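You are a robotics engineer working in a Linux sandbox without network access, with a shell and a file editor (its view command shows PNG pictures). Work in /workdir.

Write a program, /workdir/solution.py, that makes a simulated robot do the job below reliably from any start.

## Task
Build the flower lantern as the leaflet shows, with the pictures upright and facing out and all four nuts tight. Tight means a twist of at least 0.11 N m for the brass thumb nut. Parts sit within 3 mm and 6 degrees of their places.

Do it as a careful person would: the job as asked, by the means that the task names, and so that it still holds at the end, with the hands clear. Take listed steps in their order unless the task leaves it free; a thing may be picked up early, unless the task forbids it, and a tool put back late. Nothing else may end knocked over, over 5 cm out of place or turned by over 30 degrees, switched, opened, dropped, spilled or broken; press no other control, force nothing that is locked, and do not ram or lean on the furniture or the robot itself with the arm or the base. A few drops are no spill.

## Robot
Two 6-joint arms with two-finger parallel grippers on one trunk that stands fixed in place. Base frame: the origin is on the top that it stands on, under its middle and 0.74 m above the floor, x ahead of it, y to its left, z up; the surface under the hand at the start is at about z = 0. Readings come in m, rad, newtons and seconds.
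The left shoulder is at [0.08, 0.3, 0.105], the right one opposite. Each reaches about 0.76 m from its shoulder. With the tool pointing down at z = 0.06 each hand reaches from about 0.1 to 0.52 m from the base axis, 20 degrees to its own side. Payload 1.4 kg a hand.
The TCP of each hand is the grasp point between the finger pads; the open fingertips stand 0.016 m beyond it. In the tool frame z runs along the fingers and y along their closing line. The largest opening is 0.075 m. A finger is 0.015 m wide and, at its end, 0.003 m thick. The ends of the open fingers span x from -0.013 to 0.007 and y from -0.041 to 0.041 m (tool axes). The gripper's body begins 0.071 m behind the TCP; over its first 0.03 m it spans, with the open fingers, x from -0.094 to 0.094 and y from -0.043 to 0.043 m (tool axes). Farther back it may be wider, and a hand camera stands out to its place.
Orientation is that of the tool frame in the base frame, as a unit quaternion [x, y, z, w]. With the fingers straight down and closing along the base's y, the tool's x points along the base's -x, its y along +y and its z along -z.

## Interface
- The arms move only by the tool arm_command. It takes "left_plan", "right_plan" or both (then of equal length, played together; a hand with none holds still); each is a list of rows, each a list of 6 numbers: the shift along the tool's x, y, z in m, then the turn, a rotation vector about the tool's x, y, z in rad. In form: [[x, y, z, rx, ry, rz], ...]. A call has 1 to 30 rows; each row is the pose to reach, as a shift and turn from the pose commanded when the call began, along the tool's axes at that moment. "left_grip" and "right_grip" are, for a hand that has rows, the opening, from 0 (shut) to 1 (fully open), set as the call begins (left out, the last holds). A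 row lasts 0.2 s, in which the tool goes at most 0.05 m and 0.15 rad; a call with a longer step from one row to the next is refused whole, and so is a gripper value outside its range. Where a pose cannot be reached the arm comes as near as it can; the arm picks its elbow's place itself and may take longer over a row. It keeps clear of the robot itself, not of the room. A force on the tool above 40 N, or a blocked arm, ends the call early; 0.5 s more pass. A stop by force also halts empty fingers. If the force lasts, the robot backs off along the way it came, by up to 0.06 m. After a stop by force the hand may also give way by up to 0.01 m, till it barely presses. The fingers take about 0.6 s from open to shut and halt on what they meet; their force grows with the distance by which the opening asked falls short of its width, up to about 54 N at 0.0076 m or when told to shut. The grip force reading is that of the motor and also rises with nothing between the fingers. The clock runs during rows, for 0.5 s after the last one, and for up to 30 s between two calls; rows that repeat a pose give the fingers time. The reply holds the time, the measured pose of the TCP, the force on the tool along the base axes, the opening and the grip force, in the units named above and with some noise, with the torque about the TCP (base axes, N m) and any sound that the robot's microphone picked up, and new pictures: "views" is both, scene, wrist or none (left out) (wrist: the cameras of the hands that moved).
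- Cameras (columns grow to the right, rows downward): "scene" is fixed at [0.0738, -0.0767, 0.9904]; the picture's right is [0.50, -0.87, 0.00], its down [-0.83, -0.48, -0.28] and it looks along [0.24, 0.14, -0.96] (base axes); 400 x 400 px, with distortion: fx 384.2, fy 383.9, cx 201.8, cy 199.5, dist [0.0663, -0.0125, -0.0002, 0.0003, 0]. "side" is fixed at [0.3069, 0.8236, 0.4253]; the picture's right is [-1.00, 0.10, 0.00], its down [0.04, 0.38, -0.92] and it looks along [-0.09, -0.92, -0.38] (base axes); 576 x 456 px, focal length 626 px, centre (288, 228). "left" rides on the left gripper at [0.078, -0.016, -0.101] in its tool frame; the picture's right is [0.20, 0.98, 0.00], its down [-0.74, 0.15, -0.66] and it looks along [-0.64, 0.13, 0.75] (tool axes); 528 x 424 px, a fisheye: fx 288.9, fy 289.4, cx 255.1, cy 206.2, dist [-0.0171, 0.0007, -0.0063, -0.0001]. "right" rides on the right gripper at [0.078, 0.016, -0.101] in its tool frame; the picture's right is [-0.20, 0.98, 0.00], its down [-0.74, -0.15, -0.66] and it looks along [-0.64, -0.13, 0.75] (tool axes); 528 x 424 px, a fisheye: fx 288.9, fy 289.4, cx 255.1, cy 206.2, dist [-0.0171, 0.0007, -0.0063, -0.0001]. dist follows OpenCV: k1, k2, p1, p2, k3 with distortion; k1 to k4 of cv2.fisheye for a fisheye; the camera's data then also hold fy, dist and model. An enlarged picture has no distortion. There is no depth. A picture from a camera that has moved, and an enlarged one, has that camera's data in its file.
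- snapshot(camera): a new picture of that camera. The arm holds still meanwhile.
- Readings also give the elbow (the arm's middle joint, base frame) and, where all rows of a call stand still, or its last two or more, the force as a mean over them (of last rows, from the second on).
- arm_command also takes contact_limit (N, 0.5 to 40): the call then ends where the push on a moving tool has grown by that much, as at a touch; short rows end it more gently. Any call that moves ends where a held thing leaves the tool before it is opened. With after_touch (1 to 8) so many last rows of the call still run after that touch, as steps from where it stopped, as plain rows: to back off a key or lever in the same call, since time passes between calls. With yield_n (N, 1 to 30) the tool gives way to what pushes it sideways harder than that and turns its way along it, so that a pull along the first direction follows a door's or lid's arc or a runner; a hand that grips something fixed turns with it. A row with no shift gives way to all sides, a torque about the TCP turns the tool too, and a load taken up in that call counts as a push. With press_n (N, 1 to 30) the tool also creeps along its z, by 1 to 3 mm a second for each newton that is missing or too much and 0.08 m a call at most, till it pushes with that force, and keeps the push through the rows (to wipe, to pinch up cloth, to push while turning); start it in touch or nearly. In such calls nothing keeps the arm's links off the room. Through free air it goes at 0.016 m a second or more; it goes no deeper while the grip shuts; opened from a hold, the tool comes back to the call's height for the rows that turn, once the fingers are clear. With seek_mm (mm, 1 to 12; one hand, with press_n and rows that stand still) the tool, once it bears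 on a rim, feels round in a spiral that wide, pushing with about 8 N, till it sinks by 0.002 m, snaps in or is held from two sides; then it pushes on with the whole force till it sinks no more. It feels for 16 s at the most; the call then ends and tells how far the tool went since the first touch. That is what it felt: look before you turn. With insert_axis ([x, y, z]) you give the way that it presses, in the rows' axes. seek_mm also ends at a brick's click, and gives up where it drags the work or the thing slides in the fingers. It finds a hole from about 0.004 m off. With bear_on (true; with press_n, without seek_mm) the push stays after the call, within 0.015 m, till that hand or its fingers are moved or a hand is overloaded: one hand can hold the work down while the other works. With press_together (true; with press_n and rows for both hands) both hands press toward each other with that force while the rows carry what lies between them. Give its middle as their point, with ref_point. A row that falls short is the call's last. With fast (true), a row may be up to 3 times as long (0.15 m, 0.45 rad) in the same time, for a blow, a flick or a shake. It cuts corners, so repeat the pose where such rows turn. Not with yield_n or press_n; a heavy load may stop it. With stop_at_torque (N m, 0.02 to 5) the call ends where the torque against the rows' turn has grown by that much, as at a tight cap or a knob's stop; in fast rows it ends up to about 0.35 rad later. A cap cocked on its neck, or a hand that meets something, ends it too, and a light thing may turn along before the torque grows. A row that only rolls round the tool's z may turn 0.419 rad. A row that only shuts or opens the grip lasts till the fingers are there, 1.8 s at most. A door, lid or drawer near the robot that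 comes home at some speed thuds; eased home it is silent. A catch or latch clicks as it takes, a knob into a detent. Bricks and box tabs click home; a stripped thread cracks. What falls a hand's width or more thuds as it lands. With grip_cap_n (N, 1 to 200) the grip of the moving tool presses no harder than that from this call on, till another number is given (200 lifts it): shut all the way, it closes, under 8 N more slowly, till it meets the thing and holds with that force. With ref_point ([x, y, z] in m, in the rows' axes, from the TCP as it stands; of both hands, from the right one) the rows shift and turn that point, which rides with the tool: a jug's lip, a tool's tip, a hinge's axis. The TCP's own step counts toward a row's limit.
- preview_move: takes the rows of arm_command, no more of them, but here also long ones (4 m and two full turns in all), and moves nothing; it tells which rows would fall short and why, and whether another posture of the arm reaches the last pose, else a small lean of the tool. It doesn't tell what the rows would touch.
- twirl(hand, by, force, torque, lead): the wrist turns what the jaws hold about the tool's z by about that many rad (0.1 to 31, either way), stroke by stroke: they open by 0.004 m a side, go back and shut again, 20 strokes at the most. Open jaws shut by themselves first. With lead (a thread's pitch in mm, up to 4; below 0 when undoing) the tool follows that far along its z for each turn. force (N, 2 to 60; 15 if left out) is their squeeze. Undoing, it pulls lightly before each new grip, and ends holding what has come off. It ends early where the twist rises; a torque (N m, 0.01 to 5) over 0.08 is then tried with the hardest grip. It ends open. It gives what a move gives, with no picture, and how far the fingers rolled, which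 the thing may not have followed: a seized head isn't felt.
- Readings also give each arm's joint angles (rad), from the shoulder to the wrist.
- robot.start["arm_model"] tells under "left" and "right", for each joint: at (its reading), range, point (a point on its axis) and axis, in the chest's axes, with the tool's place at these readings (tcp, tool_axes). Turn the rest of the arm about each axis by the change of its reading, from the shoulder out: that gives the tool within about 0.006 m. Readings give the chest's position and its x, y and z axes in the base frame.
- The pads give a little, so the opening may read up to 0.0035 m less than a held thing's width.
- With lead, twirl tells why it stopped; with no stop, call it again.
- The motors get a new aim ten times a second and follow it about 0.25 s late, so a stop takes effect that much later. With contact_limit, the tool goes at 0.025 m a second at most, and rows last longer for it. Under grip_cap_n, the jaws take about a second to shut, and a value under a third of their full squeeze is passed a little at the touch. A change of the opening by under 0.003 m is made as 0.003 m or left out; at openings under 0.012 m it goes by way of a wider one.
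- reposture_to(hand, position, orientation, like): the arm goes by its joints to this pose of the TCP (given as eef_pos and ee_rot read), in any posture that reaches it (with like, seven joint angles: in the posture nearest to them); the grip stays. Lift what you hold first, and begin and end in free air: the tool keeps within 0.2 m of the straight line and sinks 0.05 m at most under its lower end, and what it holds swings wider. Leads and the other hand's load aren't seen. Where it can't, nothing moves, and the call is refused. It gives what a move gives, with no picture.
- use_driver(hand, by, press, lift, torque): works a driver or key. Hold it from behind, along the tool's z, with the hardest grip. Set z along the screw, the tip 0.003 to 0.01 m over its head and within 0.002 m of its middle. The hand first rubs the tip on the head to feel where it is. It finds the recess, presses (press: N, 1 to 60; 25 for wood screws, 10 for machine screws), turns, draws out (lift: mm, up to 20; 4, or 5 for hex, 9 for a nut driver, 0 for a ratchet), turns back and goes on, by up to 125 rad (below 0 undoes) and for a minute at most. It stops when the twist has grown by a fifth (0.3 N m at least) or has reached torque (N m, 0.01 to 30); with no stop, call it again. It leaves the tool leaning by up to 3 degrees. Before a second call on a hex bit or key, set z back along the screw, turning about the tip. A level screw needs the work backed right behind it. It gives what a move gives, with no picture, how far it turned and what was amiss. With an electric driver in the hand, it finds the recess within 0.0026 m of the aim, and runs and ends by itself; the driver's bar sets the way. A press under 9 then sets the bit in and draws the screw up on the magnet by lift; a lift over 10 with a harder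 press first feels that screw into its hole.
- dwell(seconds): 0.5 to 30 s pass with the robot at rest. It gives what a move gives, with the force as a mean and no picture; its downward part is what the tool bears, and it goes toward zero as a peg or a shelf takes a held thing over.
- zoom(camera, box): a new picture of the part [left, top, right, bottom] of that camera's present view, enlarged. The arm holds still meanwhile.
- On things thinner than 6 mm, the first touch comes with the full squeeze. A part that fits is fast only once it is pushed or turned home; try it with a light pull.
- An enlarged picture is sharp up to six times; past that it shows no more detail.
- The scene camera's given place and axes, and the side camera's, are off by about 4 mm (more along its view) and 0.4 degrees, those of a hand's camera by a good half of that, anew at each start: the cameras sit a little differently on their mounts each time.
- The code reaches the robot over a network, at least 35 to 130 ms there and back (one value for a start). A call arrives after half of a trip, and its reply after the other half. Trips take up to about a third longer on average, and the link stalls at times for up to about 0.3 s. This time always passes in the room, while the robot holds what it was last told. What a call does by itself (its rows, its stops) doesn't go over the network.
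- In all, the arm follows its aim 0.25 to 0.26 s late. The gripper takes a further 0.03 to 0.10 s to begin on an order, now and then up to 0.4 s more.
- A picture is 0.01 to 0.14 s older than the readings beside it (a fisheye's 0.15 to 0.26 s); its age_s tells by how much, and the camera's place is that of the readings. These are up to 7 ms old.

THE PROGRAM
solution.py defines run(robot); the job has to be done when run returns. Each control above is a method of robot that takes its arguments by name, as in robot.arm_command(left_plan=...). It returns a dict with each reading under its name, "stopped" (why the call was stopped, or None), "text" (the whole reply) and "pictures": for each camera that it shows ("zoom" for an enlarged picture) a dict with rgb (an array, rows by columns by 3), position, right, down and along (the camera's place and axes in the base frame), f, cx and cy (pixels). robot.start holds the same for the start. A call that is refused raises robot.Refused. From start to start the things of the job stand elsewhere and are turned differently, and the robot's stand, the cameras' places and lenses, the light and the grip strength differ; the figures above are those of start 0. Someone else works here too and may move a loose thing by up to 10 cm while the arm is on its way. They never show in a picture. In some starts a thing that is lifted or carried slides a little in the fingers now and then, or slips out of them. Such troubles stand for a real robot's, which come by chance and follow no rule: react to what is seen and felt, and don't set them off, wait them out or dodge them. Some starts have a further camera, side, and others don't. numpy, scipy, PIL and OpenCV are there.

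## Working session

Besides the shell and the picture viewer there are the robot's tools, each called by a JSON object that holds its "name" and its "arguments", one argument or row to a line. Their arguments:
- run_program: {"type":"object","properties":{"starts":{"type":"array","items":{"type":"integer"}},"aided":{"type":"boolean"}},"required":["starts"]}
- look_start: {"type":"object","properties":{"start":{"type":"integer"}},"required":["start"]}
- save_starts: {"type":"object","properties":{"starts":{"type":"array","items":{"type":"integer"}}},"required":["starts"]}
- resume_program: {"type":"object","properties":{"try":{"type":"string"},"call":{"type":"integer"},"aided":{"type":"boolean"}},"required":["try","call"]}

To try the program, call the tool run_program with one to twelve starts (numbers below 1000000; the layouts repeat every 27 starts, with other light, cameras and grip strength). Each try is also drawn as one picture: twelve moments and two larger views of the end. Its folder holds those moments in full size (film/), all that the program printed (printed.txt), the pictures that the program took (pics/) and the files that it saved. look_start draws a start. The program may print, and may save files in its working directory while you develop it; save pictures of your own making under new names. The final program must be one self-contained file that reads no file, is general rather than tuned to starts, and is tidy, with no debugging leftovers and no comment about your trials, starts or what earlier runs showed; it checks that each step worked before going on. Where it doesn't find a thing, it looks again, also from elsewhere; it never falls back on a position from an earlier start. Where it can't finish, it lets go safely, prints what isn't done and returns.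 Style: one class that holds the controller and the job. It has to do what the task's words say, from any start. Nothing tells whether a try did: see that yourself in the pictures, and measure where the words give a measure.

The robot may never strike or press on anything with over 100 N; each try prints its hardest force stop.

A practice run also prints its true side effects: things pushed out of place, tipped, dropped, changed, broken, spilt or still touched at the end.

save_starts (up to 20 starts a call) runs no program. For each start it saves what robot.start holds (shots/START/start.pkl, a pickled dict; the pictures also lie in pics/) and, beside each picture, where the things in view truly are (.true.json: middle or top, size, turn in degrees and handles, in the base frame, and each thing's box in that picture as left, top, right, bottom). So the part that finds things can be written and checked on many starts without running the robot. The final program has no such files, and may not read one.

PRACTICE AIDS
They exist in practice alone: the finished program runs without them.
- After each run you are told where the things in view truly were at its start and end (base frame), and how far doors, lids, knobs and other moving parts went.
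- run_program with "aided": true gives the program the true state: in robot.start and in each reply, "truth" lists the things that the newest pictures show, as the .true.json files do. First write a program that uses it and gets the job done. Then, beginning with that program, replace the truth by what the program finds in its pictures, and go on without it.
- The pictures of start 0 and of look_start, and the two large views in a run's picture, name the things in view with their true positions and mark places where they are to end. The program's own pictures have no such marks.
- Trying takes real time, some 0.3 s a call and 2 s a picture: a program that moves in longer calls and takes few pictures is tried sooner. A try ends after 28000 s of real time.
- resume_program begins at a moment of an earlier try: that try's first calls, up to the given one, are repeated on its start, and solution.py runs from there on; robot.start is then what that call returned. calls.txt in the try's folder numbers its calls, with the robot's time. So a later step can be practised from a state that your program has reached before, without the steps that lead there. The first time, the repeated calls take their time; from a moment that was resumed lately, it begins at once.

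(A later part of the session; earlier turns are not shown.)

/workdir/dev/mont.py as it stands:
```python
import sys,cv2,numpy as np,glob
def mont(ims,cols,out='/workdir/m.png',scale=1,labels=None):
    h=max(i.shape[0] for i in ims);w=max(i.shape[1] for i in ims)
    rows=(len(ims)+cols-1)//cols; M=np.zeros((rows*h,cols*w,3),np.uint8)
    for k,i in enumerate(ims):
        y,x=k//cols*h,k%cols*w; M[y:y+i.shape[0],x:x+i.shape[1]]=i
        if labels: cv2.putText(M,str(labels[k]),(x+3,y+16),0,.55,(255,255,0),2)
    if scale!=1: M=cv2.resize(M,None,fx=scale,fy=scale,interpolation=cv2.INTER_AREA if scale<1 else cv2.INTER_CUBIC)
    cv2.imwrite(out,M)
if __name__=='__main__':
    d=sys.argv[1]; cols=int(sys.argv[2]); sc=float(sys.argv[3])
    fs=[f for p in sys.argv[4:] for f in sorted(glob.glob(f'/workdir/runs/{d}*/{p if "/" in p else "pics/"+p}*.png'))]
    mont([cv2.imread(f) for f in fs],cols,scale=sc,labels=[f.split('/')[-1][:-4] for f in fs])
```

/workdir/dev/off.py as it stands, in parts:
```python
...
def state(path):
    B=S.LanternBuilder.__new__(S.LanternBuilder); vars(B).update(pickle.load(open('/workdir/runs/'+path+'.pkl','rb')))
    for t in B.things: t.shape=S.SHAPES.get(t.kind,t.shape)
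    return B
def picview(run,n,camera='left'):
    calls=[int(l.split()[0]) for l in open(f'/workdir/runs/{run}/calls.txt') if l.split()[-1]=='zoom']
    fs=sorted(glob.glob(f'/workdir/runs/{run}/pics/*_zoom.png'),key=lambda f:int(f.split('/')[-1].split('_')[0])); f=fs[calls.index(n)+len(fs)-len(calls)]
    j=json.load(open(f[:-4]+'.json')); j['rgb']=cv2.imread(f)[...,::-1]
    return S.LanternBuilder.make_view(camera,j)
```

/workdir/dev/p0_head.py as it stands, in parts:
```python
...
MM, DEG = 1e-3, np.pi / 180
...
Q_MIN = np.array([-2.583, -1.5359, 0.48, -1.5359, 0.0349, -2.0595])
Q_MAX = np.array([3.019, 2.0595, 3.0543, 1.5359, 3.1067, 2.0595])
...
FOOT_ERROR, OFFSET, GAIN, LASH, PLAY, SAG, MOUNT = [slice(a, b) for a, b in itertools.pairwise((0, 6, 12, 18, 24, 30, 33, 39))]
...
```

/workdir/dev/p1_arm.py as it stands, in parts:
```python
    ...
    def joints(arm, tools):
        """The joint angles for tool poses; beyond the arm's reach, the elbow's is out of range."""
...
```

View /workdir/m.png

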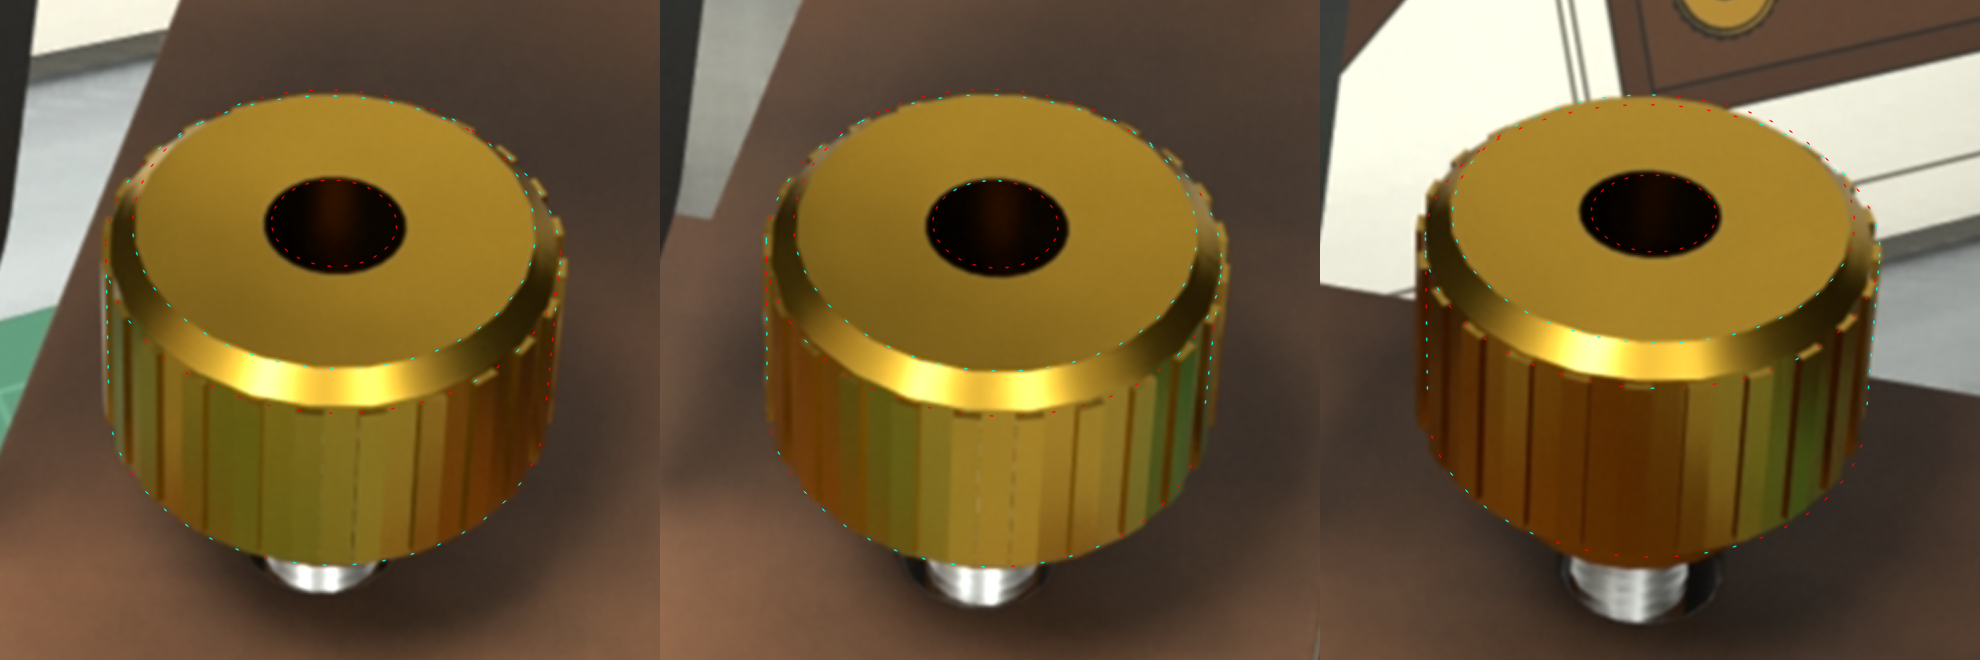

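```bash
cd /workdir/runs; for s in 8 10 18; do echo "== $s"; grep -v "   fit\|   grid\|STATE\|TRUE" 023_start$s/printed.txt | cut -c1-150 | sed 's/ [0-9]*r\]/]/' | awk '/INSTALL panel/{p=1} p' | head -62; done
```

```text
== 8
[152 174s] == INSTALL panel right at [272.51 -19.96   8.57] lean 25 cost 1.1
[159 185s] TOOK panel opening 0.0021 [-0.49  0.    0.32]mm [ 0.   -0.01 -0.  ]deg
[163 189s]    REL panel [  3.58   0.74  98.72]mm [-0.29 -1.58  0.65]deg F [ 1.   0.9  1.2]
[174 200s]    lag 2.8 F [ 1.3  0.5  2.9]
[185 210s]    lag 6.2 F [ 0.6 -0.7  7. ]
[188 211s]    REL panel [-3.99  2.38 95.65]mm [ 0.44  1.57 -0.07]deg F [-1.5 -0.1 -2.5]
[199 222s]    lag 2.4 F [ 0.1  1.4  3.1]
[210 232s]    lag 5.4 F [-1.6 -0.2  4.4]
[213 233s]    REL panel [  0.13   1.94  96.95]mm [-0.17  0.53  0.02]deg F [-0.7  0.7 -1. ]
[224 243s]    lag 2.6 F [-0.3  2.1  1.9]
[235 253s]    lag 5.8 F [-1.7  0.   4.5]
[238 255s]    REL panel [  0.28   1.03  95.19]mm [-0.38  1.02 -1.02]deg F [-0.5  0.9 -0.9]
[249 265s]    lag 2.5 F [ 2.5  1.6  4.2]
[260 275s]    lag 5.0 F [-0.3  1.8  5.6]
[263 276s]    REL panel [-0.11  1.1  94.13]mm [-0.36  1.32 -0.93]deg F [-0.5  0.3 -1.8]
[274 287s]    lag 2.3 F [ 0.6  2.4  3. ]
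[285 297s]    lag 4.6 F [-1.2  0.2  5.6]
[288 298s]    REL panel [-0.56  1.26 96.34]mm [-0.4   1.39 -0.65]deg F [-2.6  0.1 -3.8]
[299 309s]    lag 2.2 F [ 0.5  1.9  2.2]
[310 319s]    lag 5.0 F [-1.3  1.4  4.1]
[313 320s]    REL panel [-0.53  1.18 96.32]mm [-0.22  1.03 -0.75]deg F [-3.1 -0.8 -4.1]
[324 330s]    lag 1.7 F [ 1.3  1.6  2.6]
[331 338s]    lag 5.0 F [-0.7  1.   1.6]
[334 339s]    REL panel [ -0.78   1.56 100.94]mm [-0.02  0.4  -0.12]deg F [-0.9  0.6 -0.7]
[345 349s]    lag 2.2 F [ 0.2  1.3  0.2]
[356 359s]    lag 5.3 F [-0.7  1.3  1.9]
[359 361s]    REL panel [-2.83  1.48 99.48]mm [ 0.02  0.94 -0.19]deg F [-0.9  0.7 -1.1]
[370 371s]    lag 1.7 F [ 0.   2.2  1.6]
[381 381s]    lag 4.7 F [-0.3  1.5  3.1]
[384 383s]    REL panel [-1.36  0.97 97.66]mm [-0.24  0.87 -0.87]deg F [-0.1  1.7  0. ]
[395 393s]    lag 1.6 F [ 1.   0.9  1. ]
[406 403s]    lag 4.8 F [-0.1  0.9  4.1]
[409 405s]    REL panel [-1.21  1.37 99.36]mm [-0.08  0.65 -0.31]deg F [ 1.9  1.5  1.3]
[420 415s]    lag 1.6 F [ 0.8  1.7  0.8]
[431 425s]    lag 4.6 F [-1.1 -0.7  3.3]
[434 427s]    REL panel [-2.12  1.29 98.79]mm [-0.17  1.   -0.34]deg F [-0.6  0.6  0. ]
[445 437s]    lag 1.4 F [ 0.8  1.6  2.3]
[456 447s]    lag 4.4 F [-0.7  1.1  2.7]
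[457 448s] FAILED Trouble('the panel does not go into its place') advance:1467 install:1366 insert:1358
== 10
[149 173s] == INSTALL panel right at [269.51 -25.     8.57] lean 20 cost 1.0
[155 182s] TOOK panel opening 0.0022 [ 0.12  0.    0.21]mm [ 0.    0.05  0.  ]deg
[159 187s]    REL panel [ -0.39   1.42 105.48]mm [ 0.14 -0.31  0.42]deg F [-1.3 -0.7 -1.2]
[162 191s]    lag -0.3 F [ 1.3  0.1  0.4]
[166 195s]    lag 1.3 F [-1.4 -0.1  0.4]
[170 199s]    REL panel [ 1.11  0.61 -0.72]mm [ 0.19 -0.31  0.08]deg F [-0.3  0.8  0.8]
[174 203s]    SEATED panel [-0.12 -0.    0.09]mm [ 0.04 -0.45  0.24]deg
[174 203s] == STEER panel right at [ 364.79 -204.85   31.14] lean -5 cost 9.4 turn -110 [-30.02  19.97]
[179 210s] TOOK panel opening 0.0022 [ 0.44  0.    0.94]mm [ 0.    0.25  0.  ]deg
[184 218s]    STEERED [ 1.26  0.51 -0.15]mm [ 0.05  0.01  4.1 ]deg
[184 218s] == INSTALL panel right at [333.51 -25.     8.57] lean 25 cost 1.3
[190 231s] TOOK panel opening 0.0022 [ 0.51  0.    0.65]mm [ 0.   -0.12 -0.  ]deg
[194 237s]    REL panel [ -0.59   1.65 106.21]mm [ 0.33 -0.11 -0.42]deg F [ 0.   0.4 -1.4]
[199 242s]    lag 0.2 F [ 0.9  0.   0.5]
[201 245s]    lag 0.4 F [-0.1 -0.6 -1.5]
[205 249s]    REL panel [ 0.77  0.36 -1.1 ]mm [-0.01 -0.02  0.36]deg F [ 0.6  0.   3.1]
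[209 252s]    SEATED panel [ 0.   -0.09  0.06]mm [ 0.33 -0.06  0.88]deg
[209 252s] == INSTALL panel right at [397.51 -25.     8.57] lean 25 cost 2.1
[216 264s] TOOK panel opening 0.0022 [ 0.48  0.    0.19]mm [ 0.    0.11  0.  ]deg
[220 267s]    REL panel [   2.86    0.32  104.88]mm [-0.71  0.02 -0.66]deg F [ 0.1  0.5  0.2]
[223 272s]    lag 0.0 F [ 1.3 -0.2  1. ]
[225 274s]    lag 0.4 F [-1.2 -0.6 -0.5]
[229 278s]    REL panel [ 0.86  0.76 -0.51]mm [ 0.07 -0.38  0.39]deg F [ 0.1  0.9  2.7]
[233 282s]    SEATED panel [-0.06 -0.    0.09]mm [ 0.13 -0.12  0.96]deg
[233 282s] == STEER panel right at [ 379.55 -241.66   31.  ] lean 15 cost 1.7 turn -130 [-4.81  1.35]
[239 290s] TOOK panel opening 0.0022 [-0.13  0.    0.83]mm [ 0.   -0.03  0.  ]deg
[244 299s]    STEERED [-2.32  0.99  0.01]mm [-0.01  0.04  3.84]deg
[244 299s] == INSTALL panel right at [461.51 -25.     8.57] lean 20 cost 1.2
[252 312s] TOOK panel opening 0.0022 [-0.71  0.   -0.23]mm [ 0.    0.02  0.  ]deg
[256 317s]    REL panel [ -0.44   3.   104.45]mm [ 0.65 -0.78  0.97]deg F [-1.5  0.  -0.5]
[259 321s]    lag 4.4 F [-0.4 -0.1  4. ]
[262 323s]    REL panel [   0.73    0.31  102.01]mm [-0.   -0.28  0.06]deg F [-0.4 -0.5 -1.7]
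[268 329s]    lag 4.2 F [-0.1  0.1  3.6]
[271 331s]    REL panel [   0.93    0.78  103.13]mm [ 0.22 -0.49  0.08]deg F [-0.4 -0.7 -1. ]
[273 334s]    lag 4.4 F [ 0.2 -1.2  4.5]
[276 335s]    REL panel [   1.22    0.93  103.63]mm [ 0.23 -0.42  0.1 ]deg F [-0.5 -0.5 -0.2]
[279 339s]    lag 4.0 F [-1.8  0.2  1.5]
[282 340s]    REL panel [ -0.41   1.73 103.13]mm [ 0.2  -0.14  0.03]deg F [-0.9 -0.3 -1. ]
[293 351s]    lag 3.7 F [ 1.3  1.1  4.7]
[296 352s]    REL panel [  3.08  -1.16 102.42]mm [-0.42 -0.13 -0.04]deg F [-0.4 -0.6 -0.3]
[307 362s]    lag 3.7 F [ 1.5  0.9  2.8]
[310 364s]    REL panel [ -5.81  -1.1  102.83]mm [ 0.01  0.61  0.15]deg F [-0.4  0.6 -1.8]
[321 374s]    lag 3.6 F [ 0.1  0.7  3. ]
[324 375s]    REL panel [ -2.23   0.79 102.53]mm [-0.05  0.03  0.24]deg F [-0.1  0.8 -0.9]
[335 386s]    lag 3.6 F [ 0.   0.3  3.6]
[338 387s]    REL panel [  5.26  -3.28 103.62]mm [-0.75 -1.27 -0.11]deg F [-1.1 -0.7 -1.4]
[349 397s]    lag 3.4 F [ 1.1 -0.8  4.7]
[352 398s]    REL panel [ -2.76   0.14 102.5 ]mm [-0.13  0.44 -0.05]deg F [-2.4 -1.7 -4.3]
[363 408s]    lag 3.4 F [ 0.9 -0.1  2.5]
[366 410s]    REL panel [   1.82    0.68  103.29]mm [-0.33  0.09  0.1 ]deg F [ 0.1  0.2  1.1]
[377 420s]    lag 3.6 F [ 1.4  0.8  2.8]
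[380 421s]    REL panel [ -3.56  -0.08 102.71]mm [-0.2   0.11 -0.32]deg F [-1.1 -0.7 -0.9]
[391 432s]    lag 3.6 F [ 0.6 -0.7  2.6]
[392 433s] FAILED Trouble('the panel does not go into its place') advance:1467 install:1366 insert:1358
== 18
[182 218s] == INSTALL panel left at [ 269.51  325.      8.57] lean 20 cost 1.6
[189 230s] TOOK panel opening 0.0021 [ 0.63  0.    0.44]mm [-0.   -0.03 -0.  ]deg
[193 237s]    REL panel [ -3.74  -3.15 103.43]mm [-0.07  0.62 -0.2 ]deg F [-0.5  0.2 -0.2]
[198 243s]    lag 0.7 F [-0.4  0.9  0. ]
[199 245s]    lag 1.4 F [-0.8  0.5 -1. ]
[203 249s]    REL panel [ 1.19  0.18 -0.22]mm [-0.14 -0.24  0.42]deg F [ 1.1 -1.1  1.4]
[207 253s]    SEATED panel [-0.    0.13 -0.14]mm [-0.53 -0.1   0.45]deg
[207 253s] == INSTALL panel left at [ 333.51  325.      8.57] lean 20 cost 1.9
[214 264s] TOOK panel opening 0.0021 [-0.46  0.    0.58]mm [ 0.   -0.05  0.  ]deg
[218 269s]    REL panel [   3.81    2.24  103.21]mm [-0.22 -1.24 -0.41]deg F [-0.6  1.5 -1.2]
[227 279s]    lag 3.8 F [ 1.8 -0.1  2.7]
[230 280s]    REL panel [ -2.89  -1.7  103.85]mm [-0.38  0.37  0.06]deg F [ 0.2  0.1 -1.6]
[241 291s]    lag 4.0 F [-0.1 -1.4  1.7]
[244 292s]    REL panel [ -0.02   7.13 102.82]mm [ 1.24 -0.06 -0.3 ]deg F [ 0.1  0.1  0.1]
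[255 304s]    lag 3.7 F [ 0.4  0.3  2.3]
[258 305s]    REL panel [   3.22    3.    103.04]mm [ 0.38 -0.66  0.03]deg F [ 0.2  0.  -0.4]
[269 316s]    lag 3.7 F [-1.3  2.2 -0.7]
[272 318s]    REL panel [  0.96  -0.44 105.08]mm [-0.35 -0.12  0.09]deg F [-2.7  2.3 -4. ]
[279 326s]    lag 3.6 F [-0.9  0.2 -0.4]
[282 327s]    REL panel [   2.01    1.86  104.27]mm [ 0.13 -0.29  0.28]deg F [-0.9  1.3 -1.3]
[287 333s]    lag 3.7 F [ 3.  -1.4  4.1]
[290 334s]    REL panel [   1.42    0.08  103.54]mm [-0.2  -0.33  0.26]deg F [ 0.7 -0.9  0.7]
[299 343s]    lag 3.4 F [ 0.8 -0.8  3.6]
[302 345s]    REL panel [   2.      0.89  103.01]mm [ 0.17 -0.29  0.23]deg F [-0.9 -0.7 -1.1]
[307 350s]    lag 3.6 F [ 2.1 -2.2  6.4]
[310 352s]    REL panel [ -5.22  -0.69 101.98]mm [-0.41  0.85  0.24]deg F [-3.2  1.2 -3.5]
[321 363s]    lag 3.7 F [ 0.2 -1.3  2.6]
[324 364s]    REL panel [   1.65    5.79  103.62]mm [ 0.96 -0.28  0.29]deg F [-0.8  0.4 -1.5]
[335 376s]    lag 3.6 F [-0.7  1.1 -0.3]
[338 377s]    REL panel [  1.62  -0.86 103.12]mm [-0.32 -0.25  0.21]deg F [-1.2  0.9 -1.6]
[345 385s]    lag 3.5 F [ 0.9 -0.1  1.4]
[348 386s]    REL panel [ -2.29  -1.82 103.98]mm [-0.53  0.21  0.16]deg F [-1.7  0.1 -1. ]
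[355 394s]    lag 3.4 F [ 1.1 -1.5  2.6]
[356 395s] FAILED Trouble('the panel does not go into its place') advance:1467 install:1366 insert:1358
```

```bash
cd /workdir/dev; python3 - <<'E'
from off import *
for r,n in (('023_start8',457),('023_start10',392),('023_start18',356),('023_start3',733)):
    B=state(f'{r}/state{n}'); a=B.working
    print(r,a.name,'q',a.q,'slack lo',a.q-Q_MIN,'hi',Q_MAX-a.q,'\n   cmd-q',(B.joints(a,a.command)-a.q)*1e3,'bias',a.bias*1e3,'lash',a.error[LASH]/DEG)
    print('   in hand',a.in_hand[:3,3]*1e3, Rotation.from_matrix(a.in_hand[:3,:3]).as_euler('xyz',degrees=True))
E
grep "^\[16[0-3]\|^\[188" ../runs/023_start8/printed.txt | cut -c1-150; python3 -c "
from mont import *
mont([cv2.imread(f'/workdir/runs/023_start{s}/dbg/{n:04d}.jpg') for s,n in ((8,163),(8,188),(10,256),(10,262),(18,218),(18,230))],3,scale=1.2)"
```

```text
023_start8 right q [0.3  0.04 1.37 1.41 1.65 0.15] slack lo [2.89 1.58 0.89 2.94 1.62 2.21] hi [2.72 2.02 1.69 0.13 1.45 1.91] 
   cmd-q [  0.28   0.29  -0.76  12.76  28.76 -10.45] bias [ -1.51   4.23   7.35  14.32  20.   -13.2 ] lash [-0.1  -0.02 -0.02 -0.   -0.03 -0.02]
   in hand [25.61 -1.88 93.77] [-179.76   21.63   -1.27]
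023_start10 right q [ 0.41 -0.11  1.51  1.41  1.49 -0.2 ] slack lo [2.99 1.43 1.03 2.95 1.45 1.86] hi [2.61 2.17 1.54 0.13 1.62 2.26] 
   cmd-q [ -5.91   7.07 -13.36   8.75  -4.83  -3.04] bias [-1.81  2.37 -4.69 -7.98  5.7  -4.3 ] lash [-0.07 -0.01 -0.01 -0.01 -0.01 -0.03]
   in hand [21.99 -1.05 88.61] [-179.67   18.31   -0.27]
023_start18 left q [0.73 0.2  1.22 1.46 1.67 0.35] slack lo [3.31 1.74 0.74 3.   1.63 2.41] hi [2.29 1.86 1.83 0.07 1.44 1.71] 
   cmd-q [ 2.85  1.97 -2.04 10.01 -3.92 -0.59] bias [ 1.58  1.66 -3.14  5.99  2.12  1.58] lash [-0.1  -0.01 -0.01 -0.01 -0.02 -0.01]
   in hand [21.4   0.96 82.42] [-179.86  -19.68 -179.91]
023_start3 left q [0.46 0.33 1.26 1.31 1.57 0.07] slack lo [3.04 1.87 0.78 2.85 1.53 2.13] hi [2.56 1.72 1.8  0.22 1.54 1.99] 
   cmd-q [  1.1   11.09 -21.63   9.88   0.98   2.35] bias [-0.65  3.65 -2.06  3.22 -0.12 -1.51] lash [-0.08 -0.01 -0.02 -0.   -0.03 -0.02]
   in hand [ 5.05 -0.71 17.28] [ 179.28  -16.36 -179.97]
[163 189s 340r]    grid right [ 0.2   0.01  0.48]mm [ 0.07  0.09  0.  ]deg 1.0 sd [ 0.49  0.5   0.46]
[163 189s 340r]    fit base loose [-0.19 -0.1   0.11]mm [ 0.02  0.01  0.09]deg share 0.72 239 sd [ 0.11  0.09  0.15]
[163 189s 340r]    fit panel held [ 0.57 -0.42 -0.27]mm [ 0.02 -0.44  0.17]deg share 0.62 142 sd [ 1.07  0.37  0.46]
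[163 189s 341r]    fit panel held [ 5.21 -1.47 -6.55]mm [-0.38 -1.79  0.39]deg share 0.88 150 sd [ 0.73  0.3   1.4 ]
[163 189s 341r]    fit post placed [ 0.29  0.29  0.08]mm [-0.01  0.01 -0.2 ]deg share 0.94 157 sd [ 0.15  0.12  0.2 ]
[163 189s 341r]    fit post placed [-0.05  0.5  -0.03]mm [-0.   -0.01 -0.61]deg share 0.66 108 sd [ 0.25  0.13  0.2 ]
[163 189s 341r]    REL panel [  3.58   0.74  98.72]mm [-0.29 -1.58  0.65]deg F [ 1.   0.9  1.2]
[188 211s 412r]    grid right [ 0.39  0.48  0.32]mm [ 0.16  0.03  0.09]deg 1.0 sd [ 0.36  0.39  0.27]
[188 211s 412r]    fit base loose [-0.15 -0.18  0.1 ]mm [ 0.05 -0.01  0.17]deg share 0.68 259 sd [ 0.09  0.08  0.14]
[188 211s 412r]    fit panel held [ 0.54  0.05 -0.02]mm [ 0.02 -0.17  0.14]deg share 0.87 140 sd [ 1.09  0.33  0.45]
[188 211s 412r]    fit post placed [ 0.19  0.39  0.05]mm [-0.    0.   -0.27]deg share 0.84 184 sd [ 0.14  0.1   0.19]
[188 211s 413r]    fit post placed [-0.03  0.54 -0.02]mm [-0.01 -0.   -0.1 ]deg share 0.7 100 sd [ 0.24  0.13  0.19]
[188 211s 413r]    REL panel [-3.99  2.38 95.65]mm [ 0.44  1.57 -0.07]deg F [-1.5 -0.1 -2.5]
```

View /workdir/m.png

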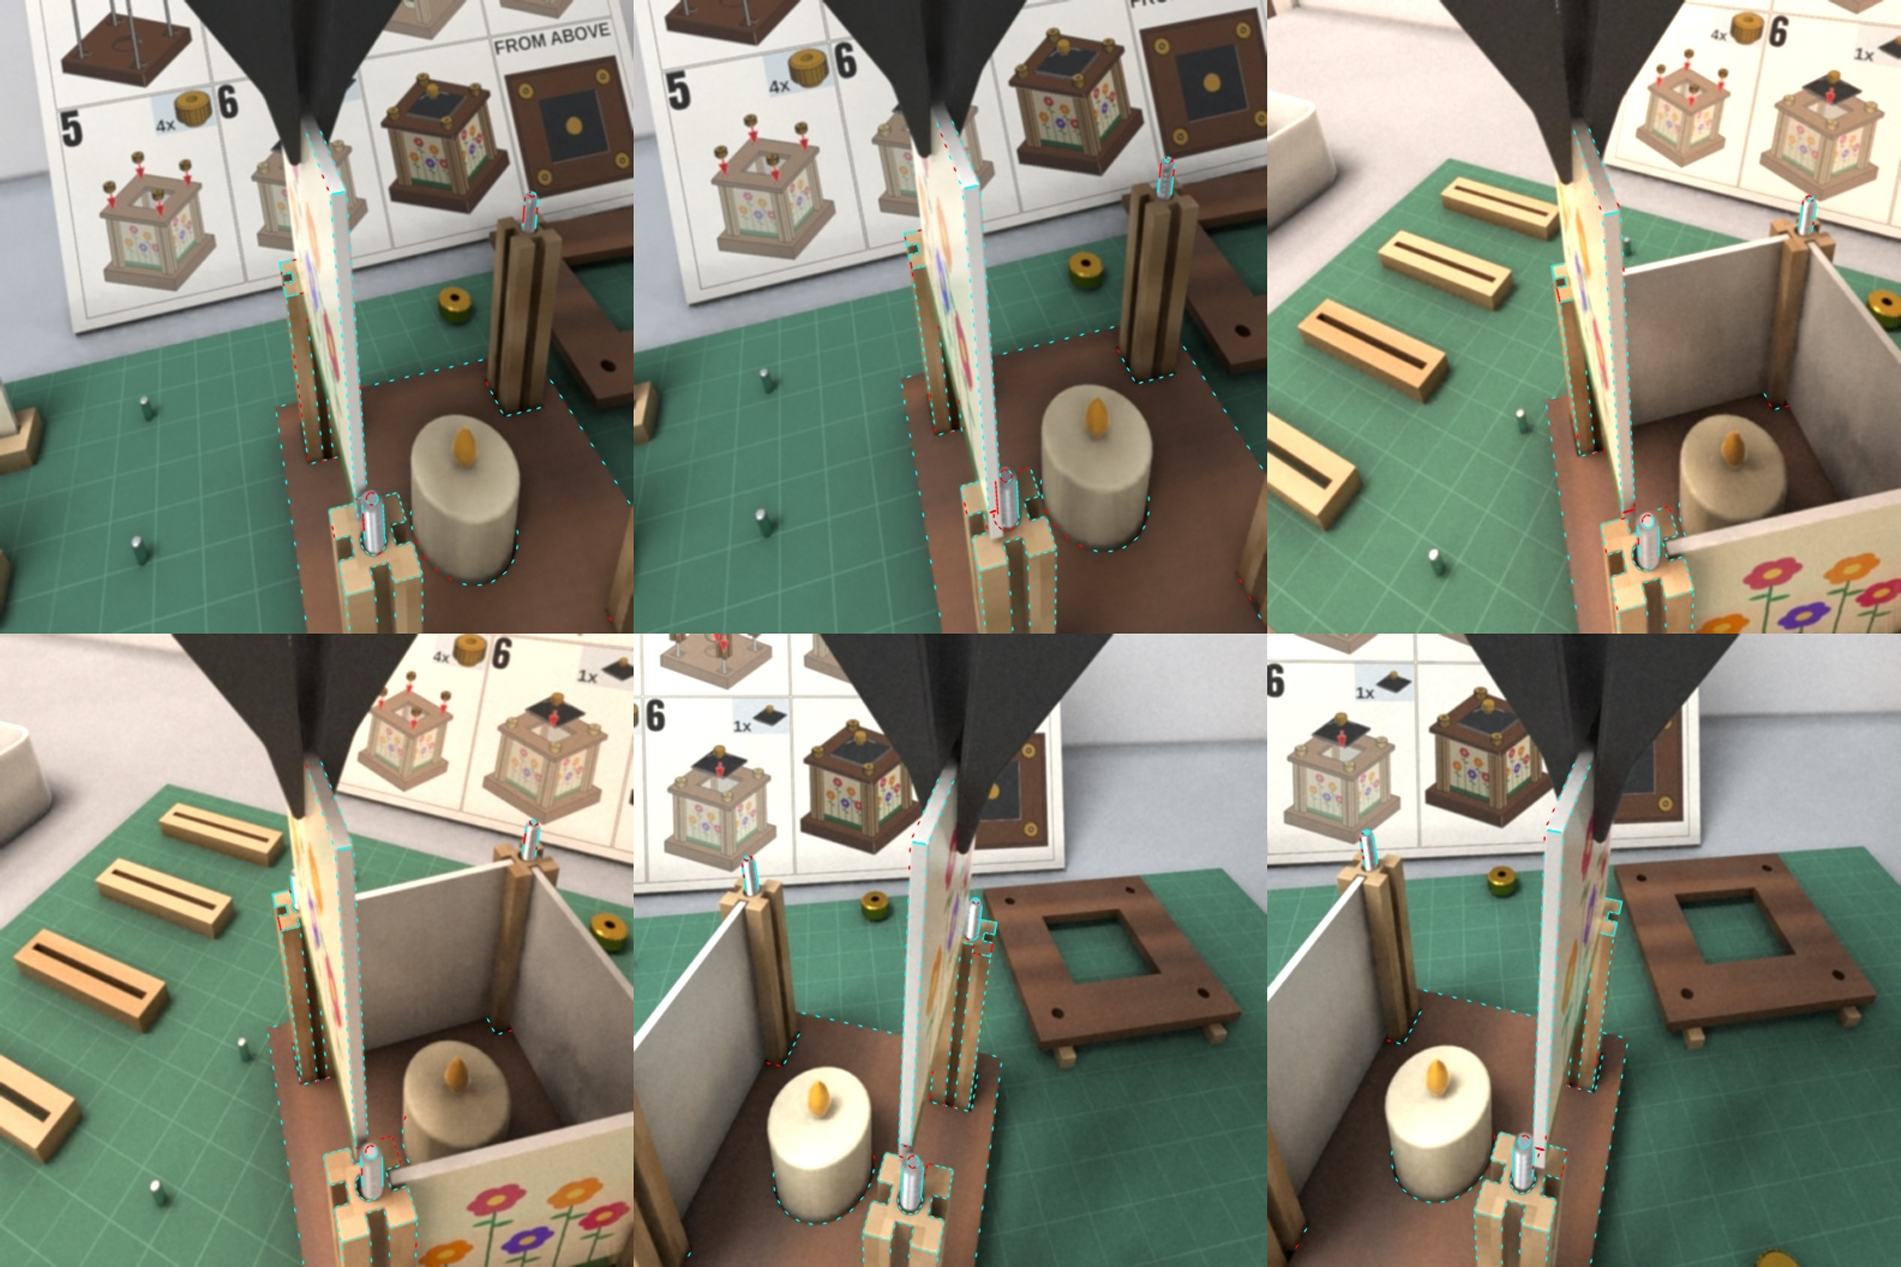

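```bash
cd /workdir/dev; python3 - <<'E'
from off import *
ims=[]
for s,n in ((8,163),(8,188),(10,256),(10,262),(18,218),(18,230),(10,159),(18,193)):
    d=cv2.imread(f'/workdir/runs/023_start{s}/dbg/{n:04d}.jpg'); v=picview(f'023_start{s}',n); raw=np.clip(v.rgb*1.1,0,255).astype(np.uint8)[::-1,::-1,::-1]
    x=240 if s!=18 else 170
    for im in (raw,d): ims.append(cv2.resize(np.ascontiguousarray(im[370:490,x:x+120]),None,fx=3.8,fy=3.8,interpolation=cv2.INTER_CUBIC))
mont(ims,4)
E
```

```text
(no output)
```

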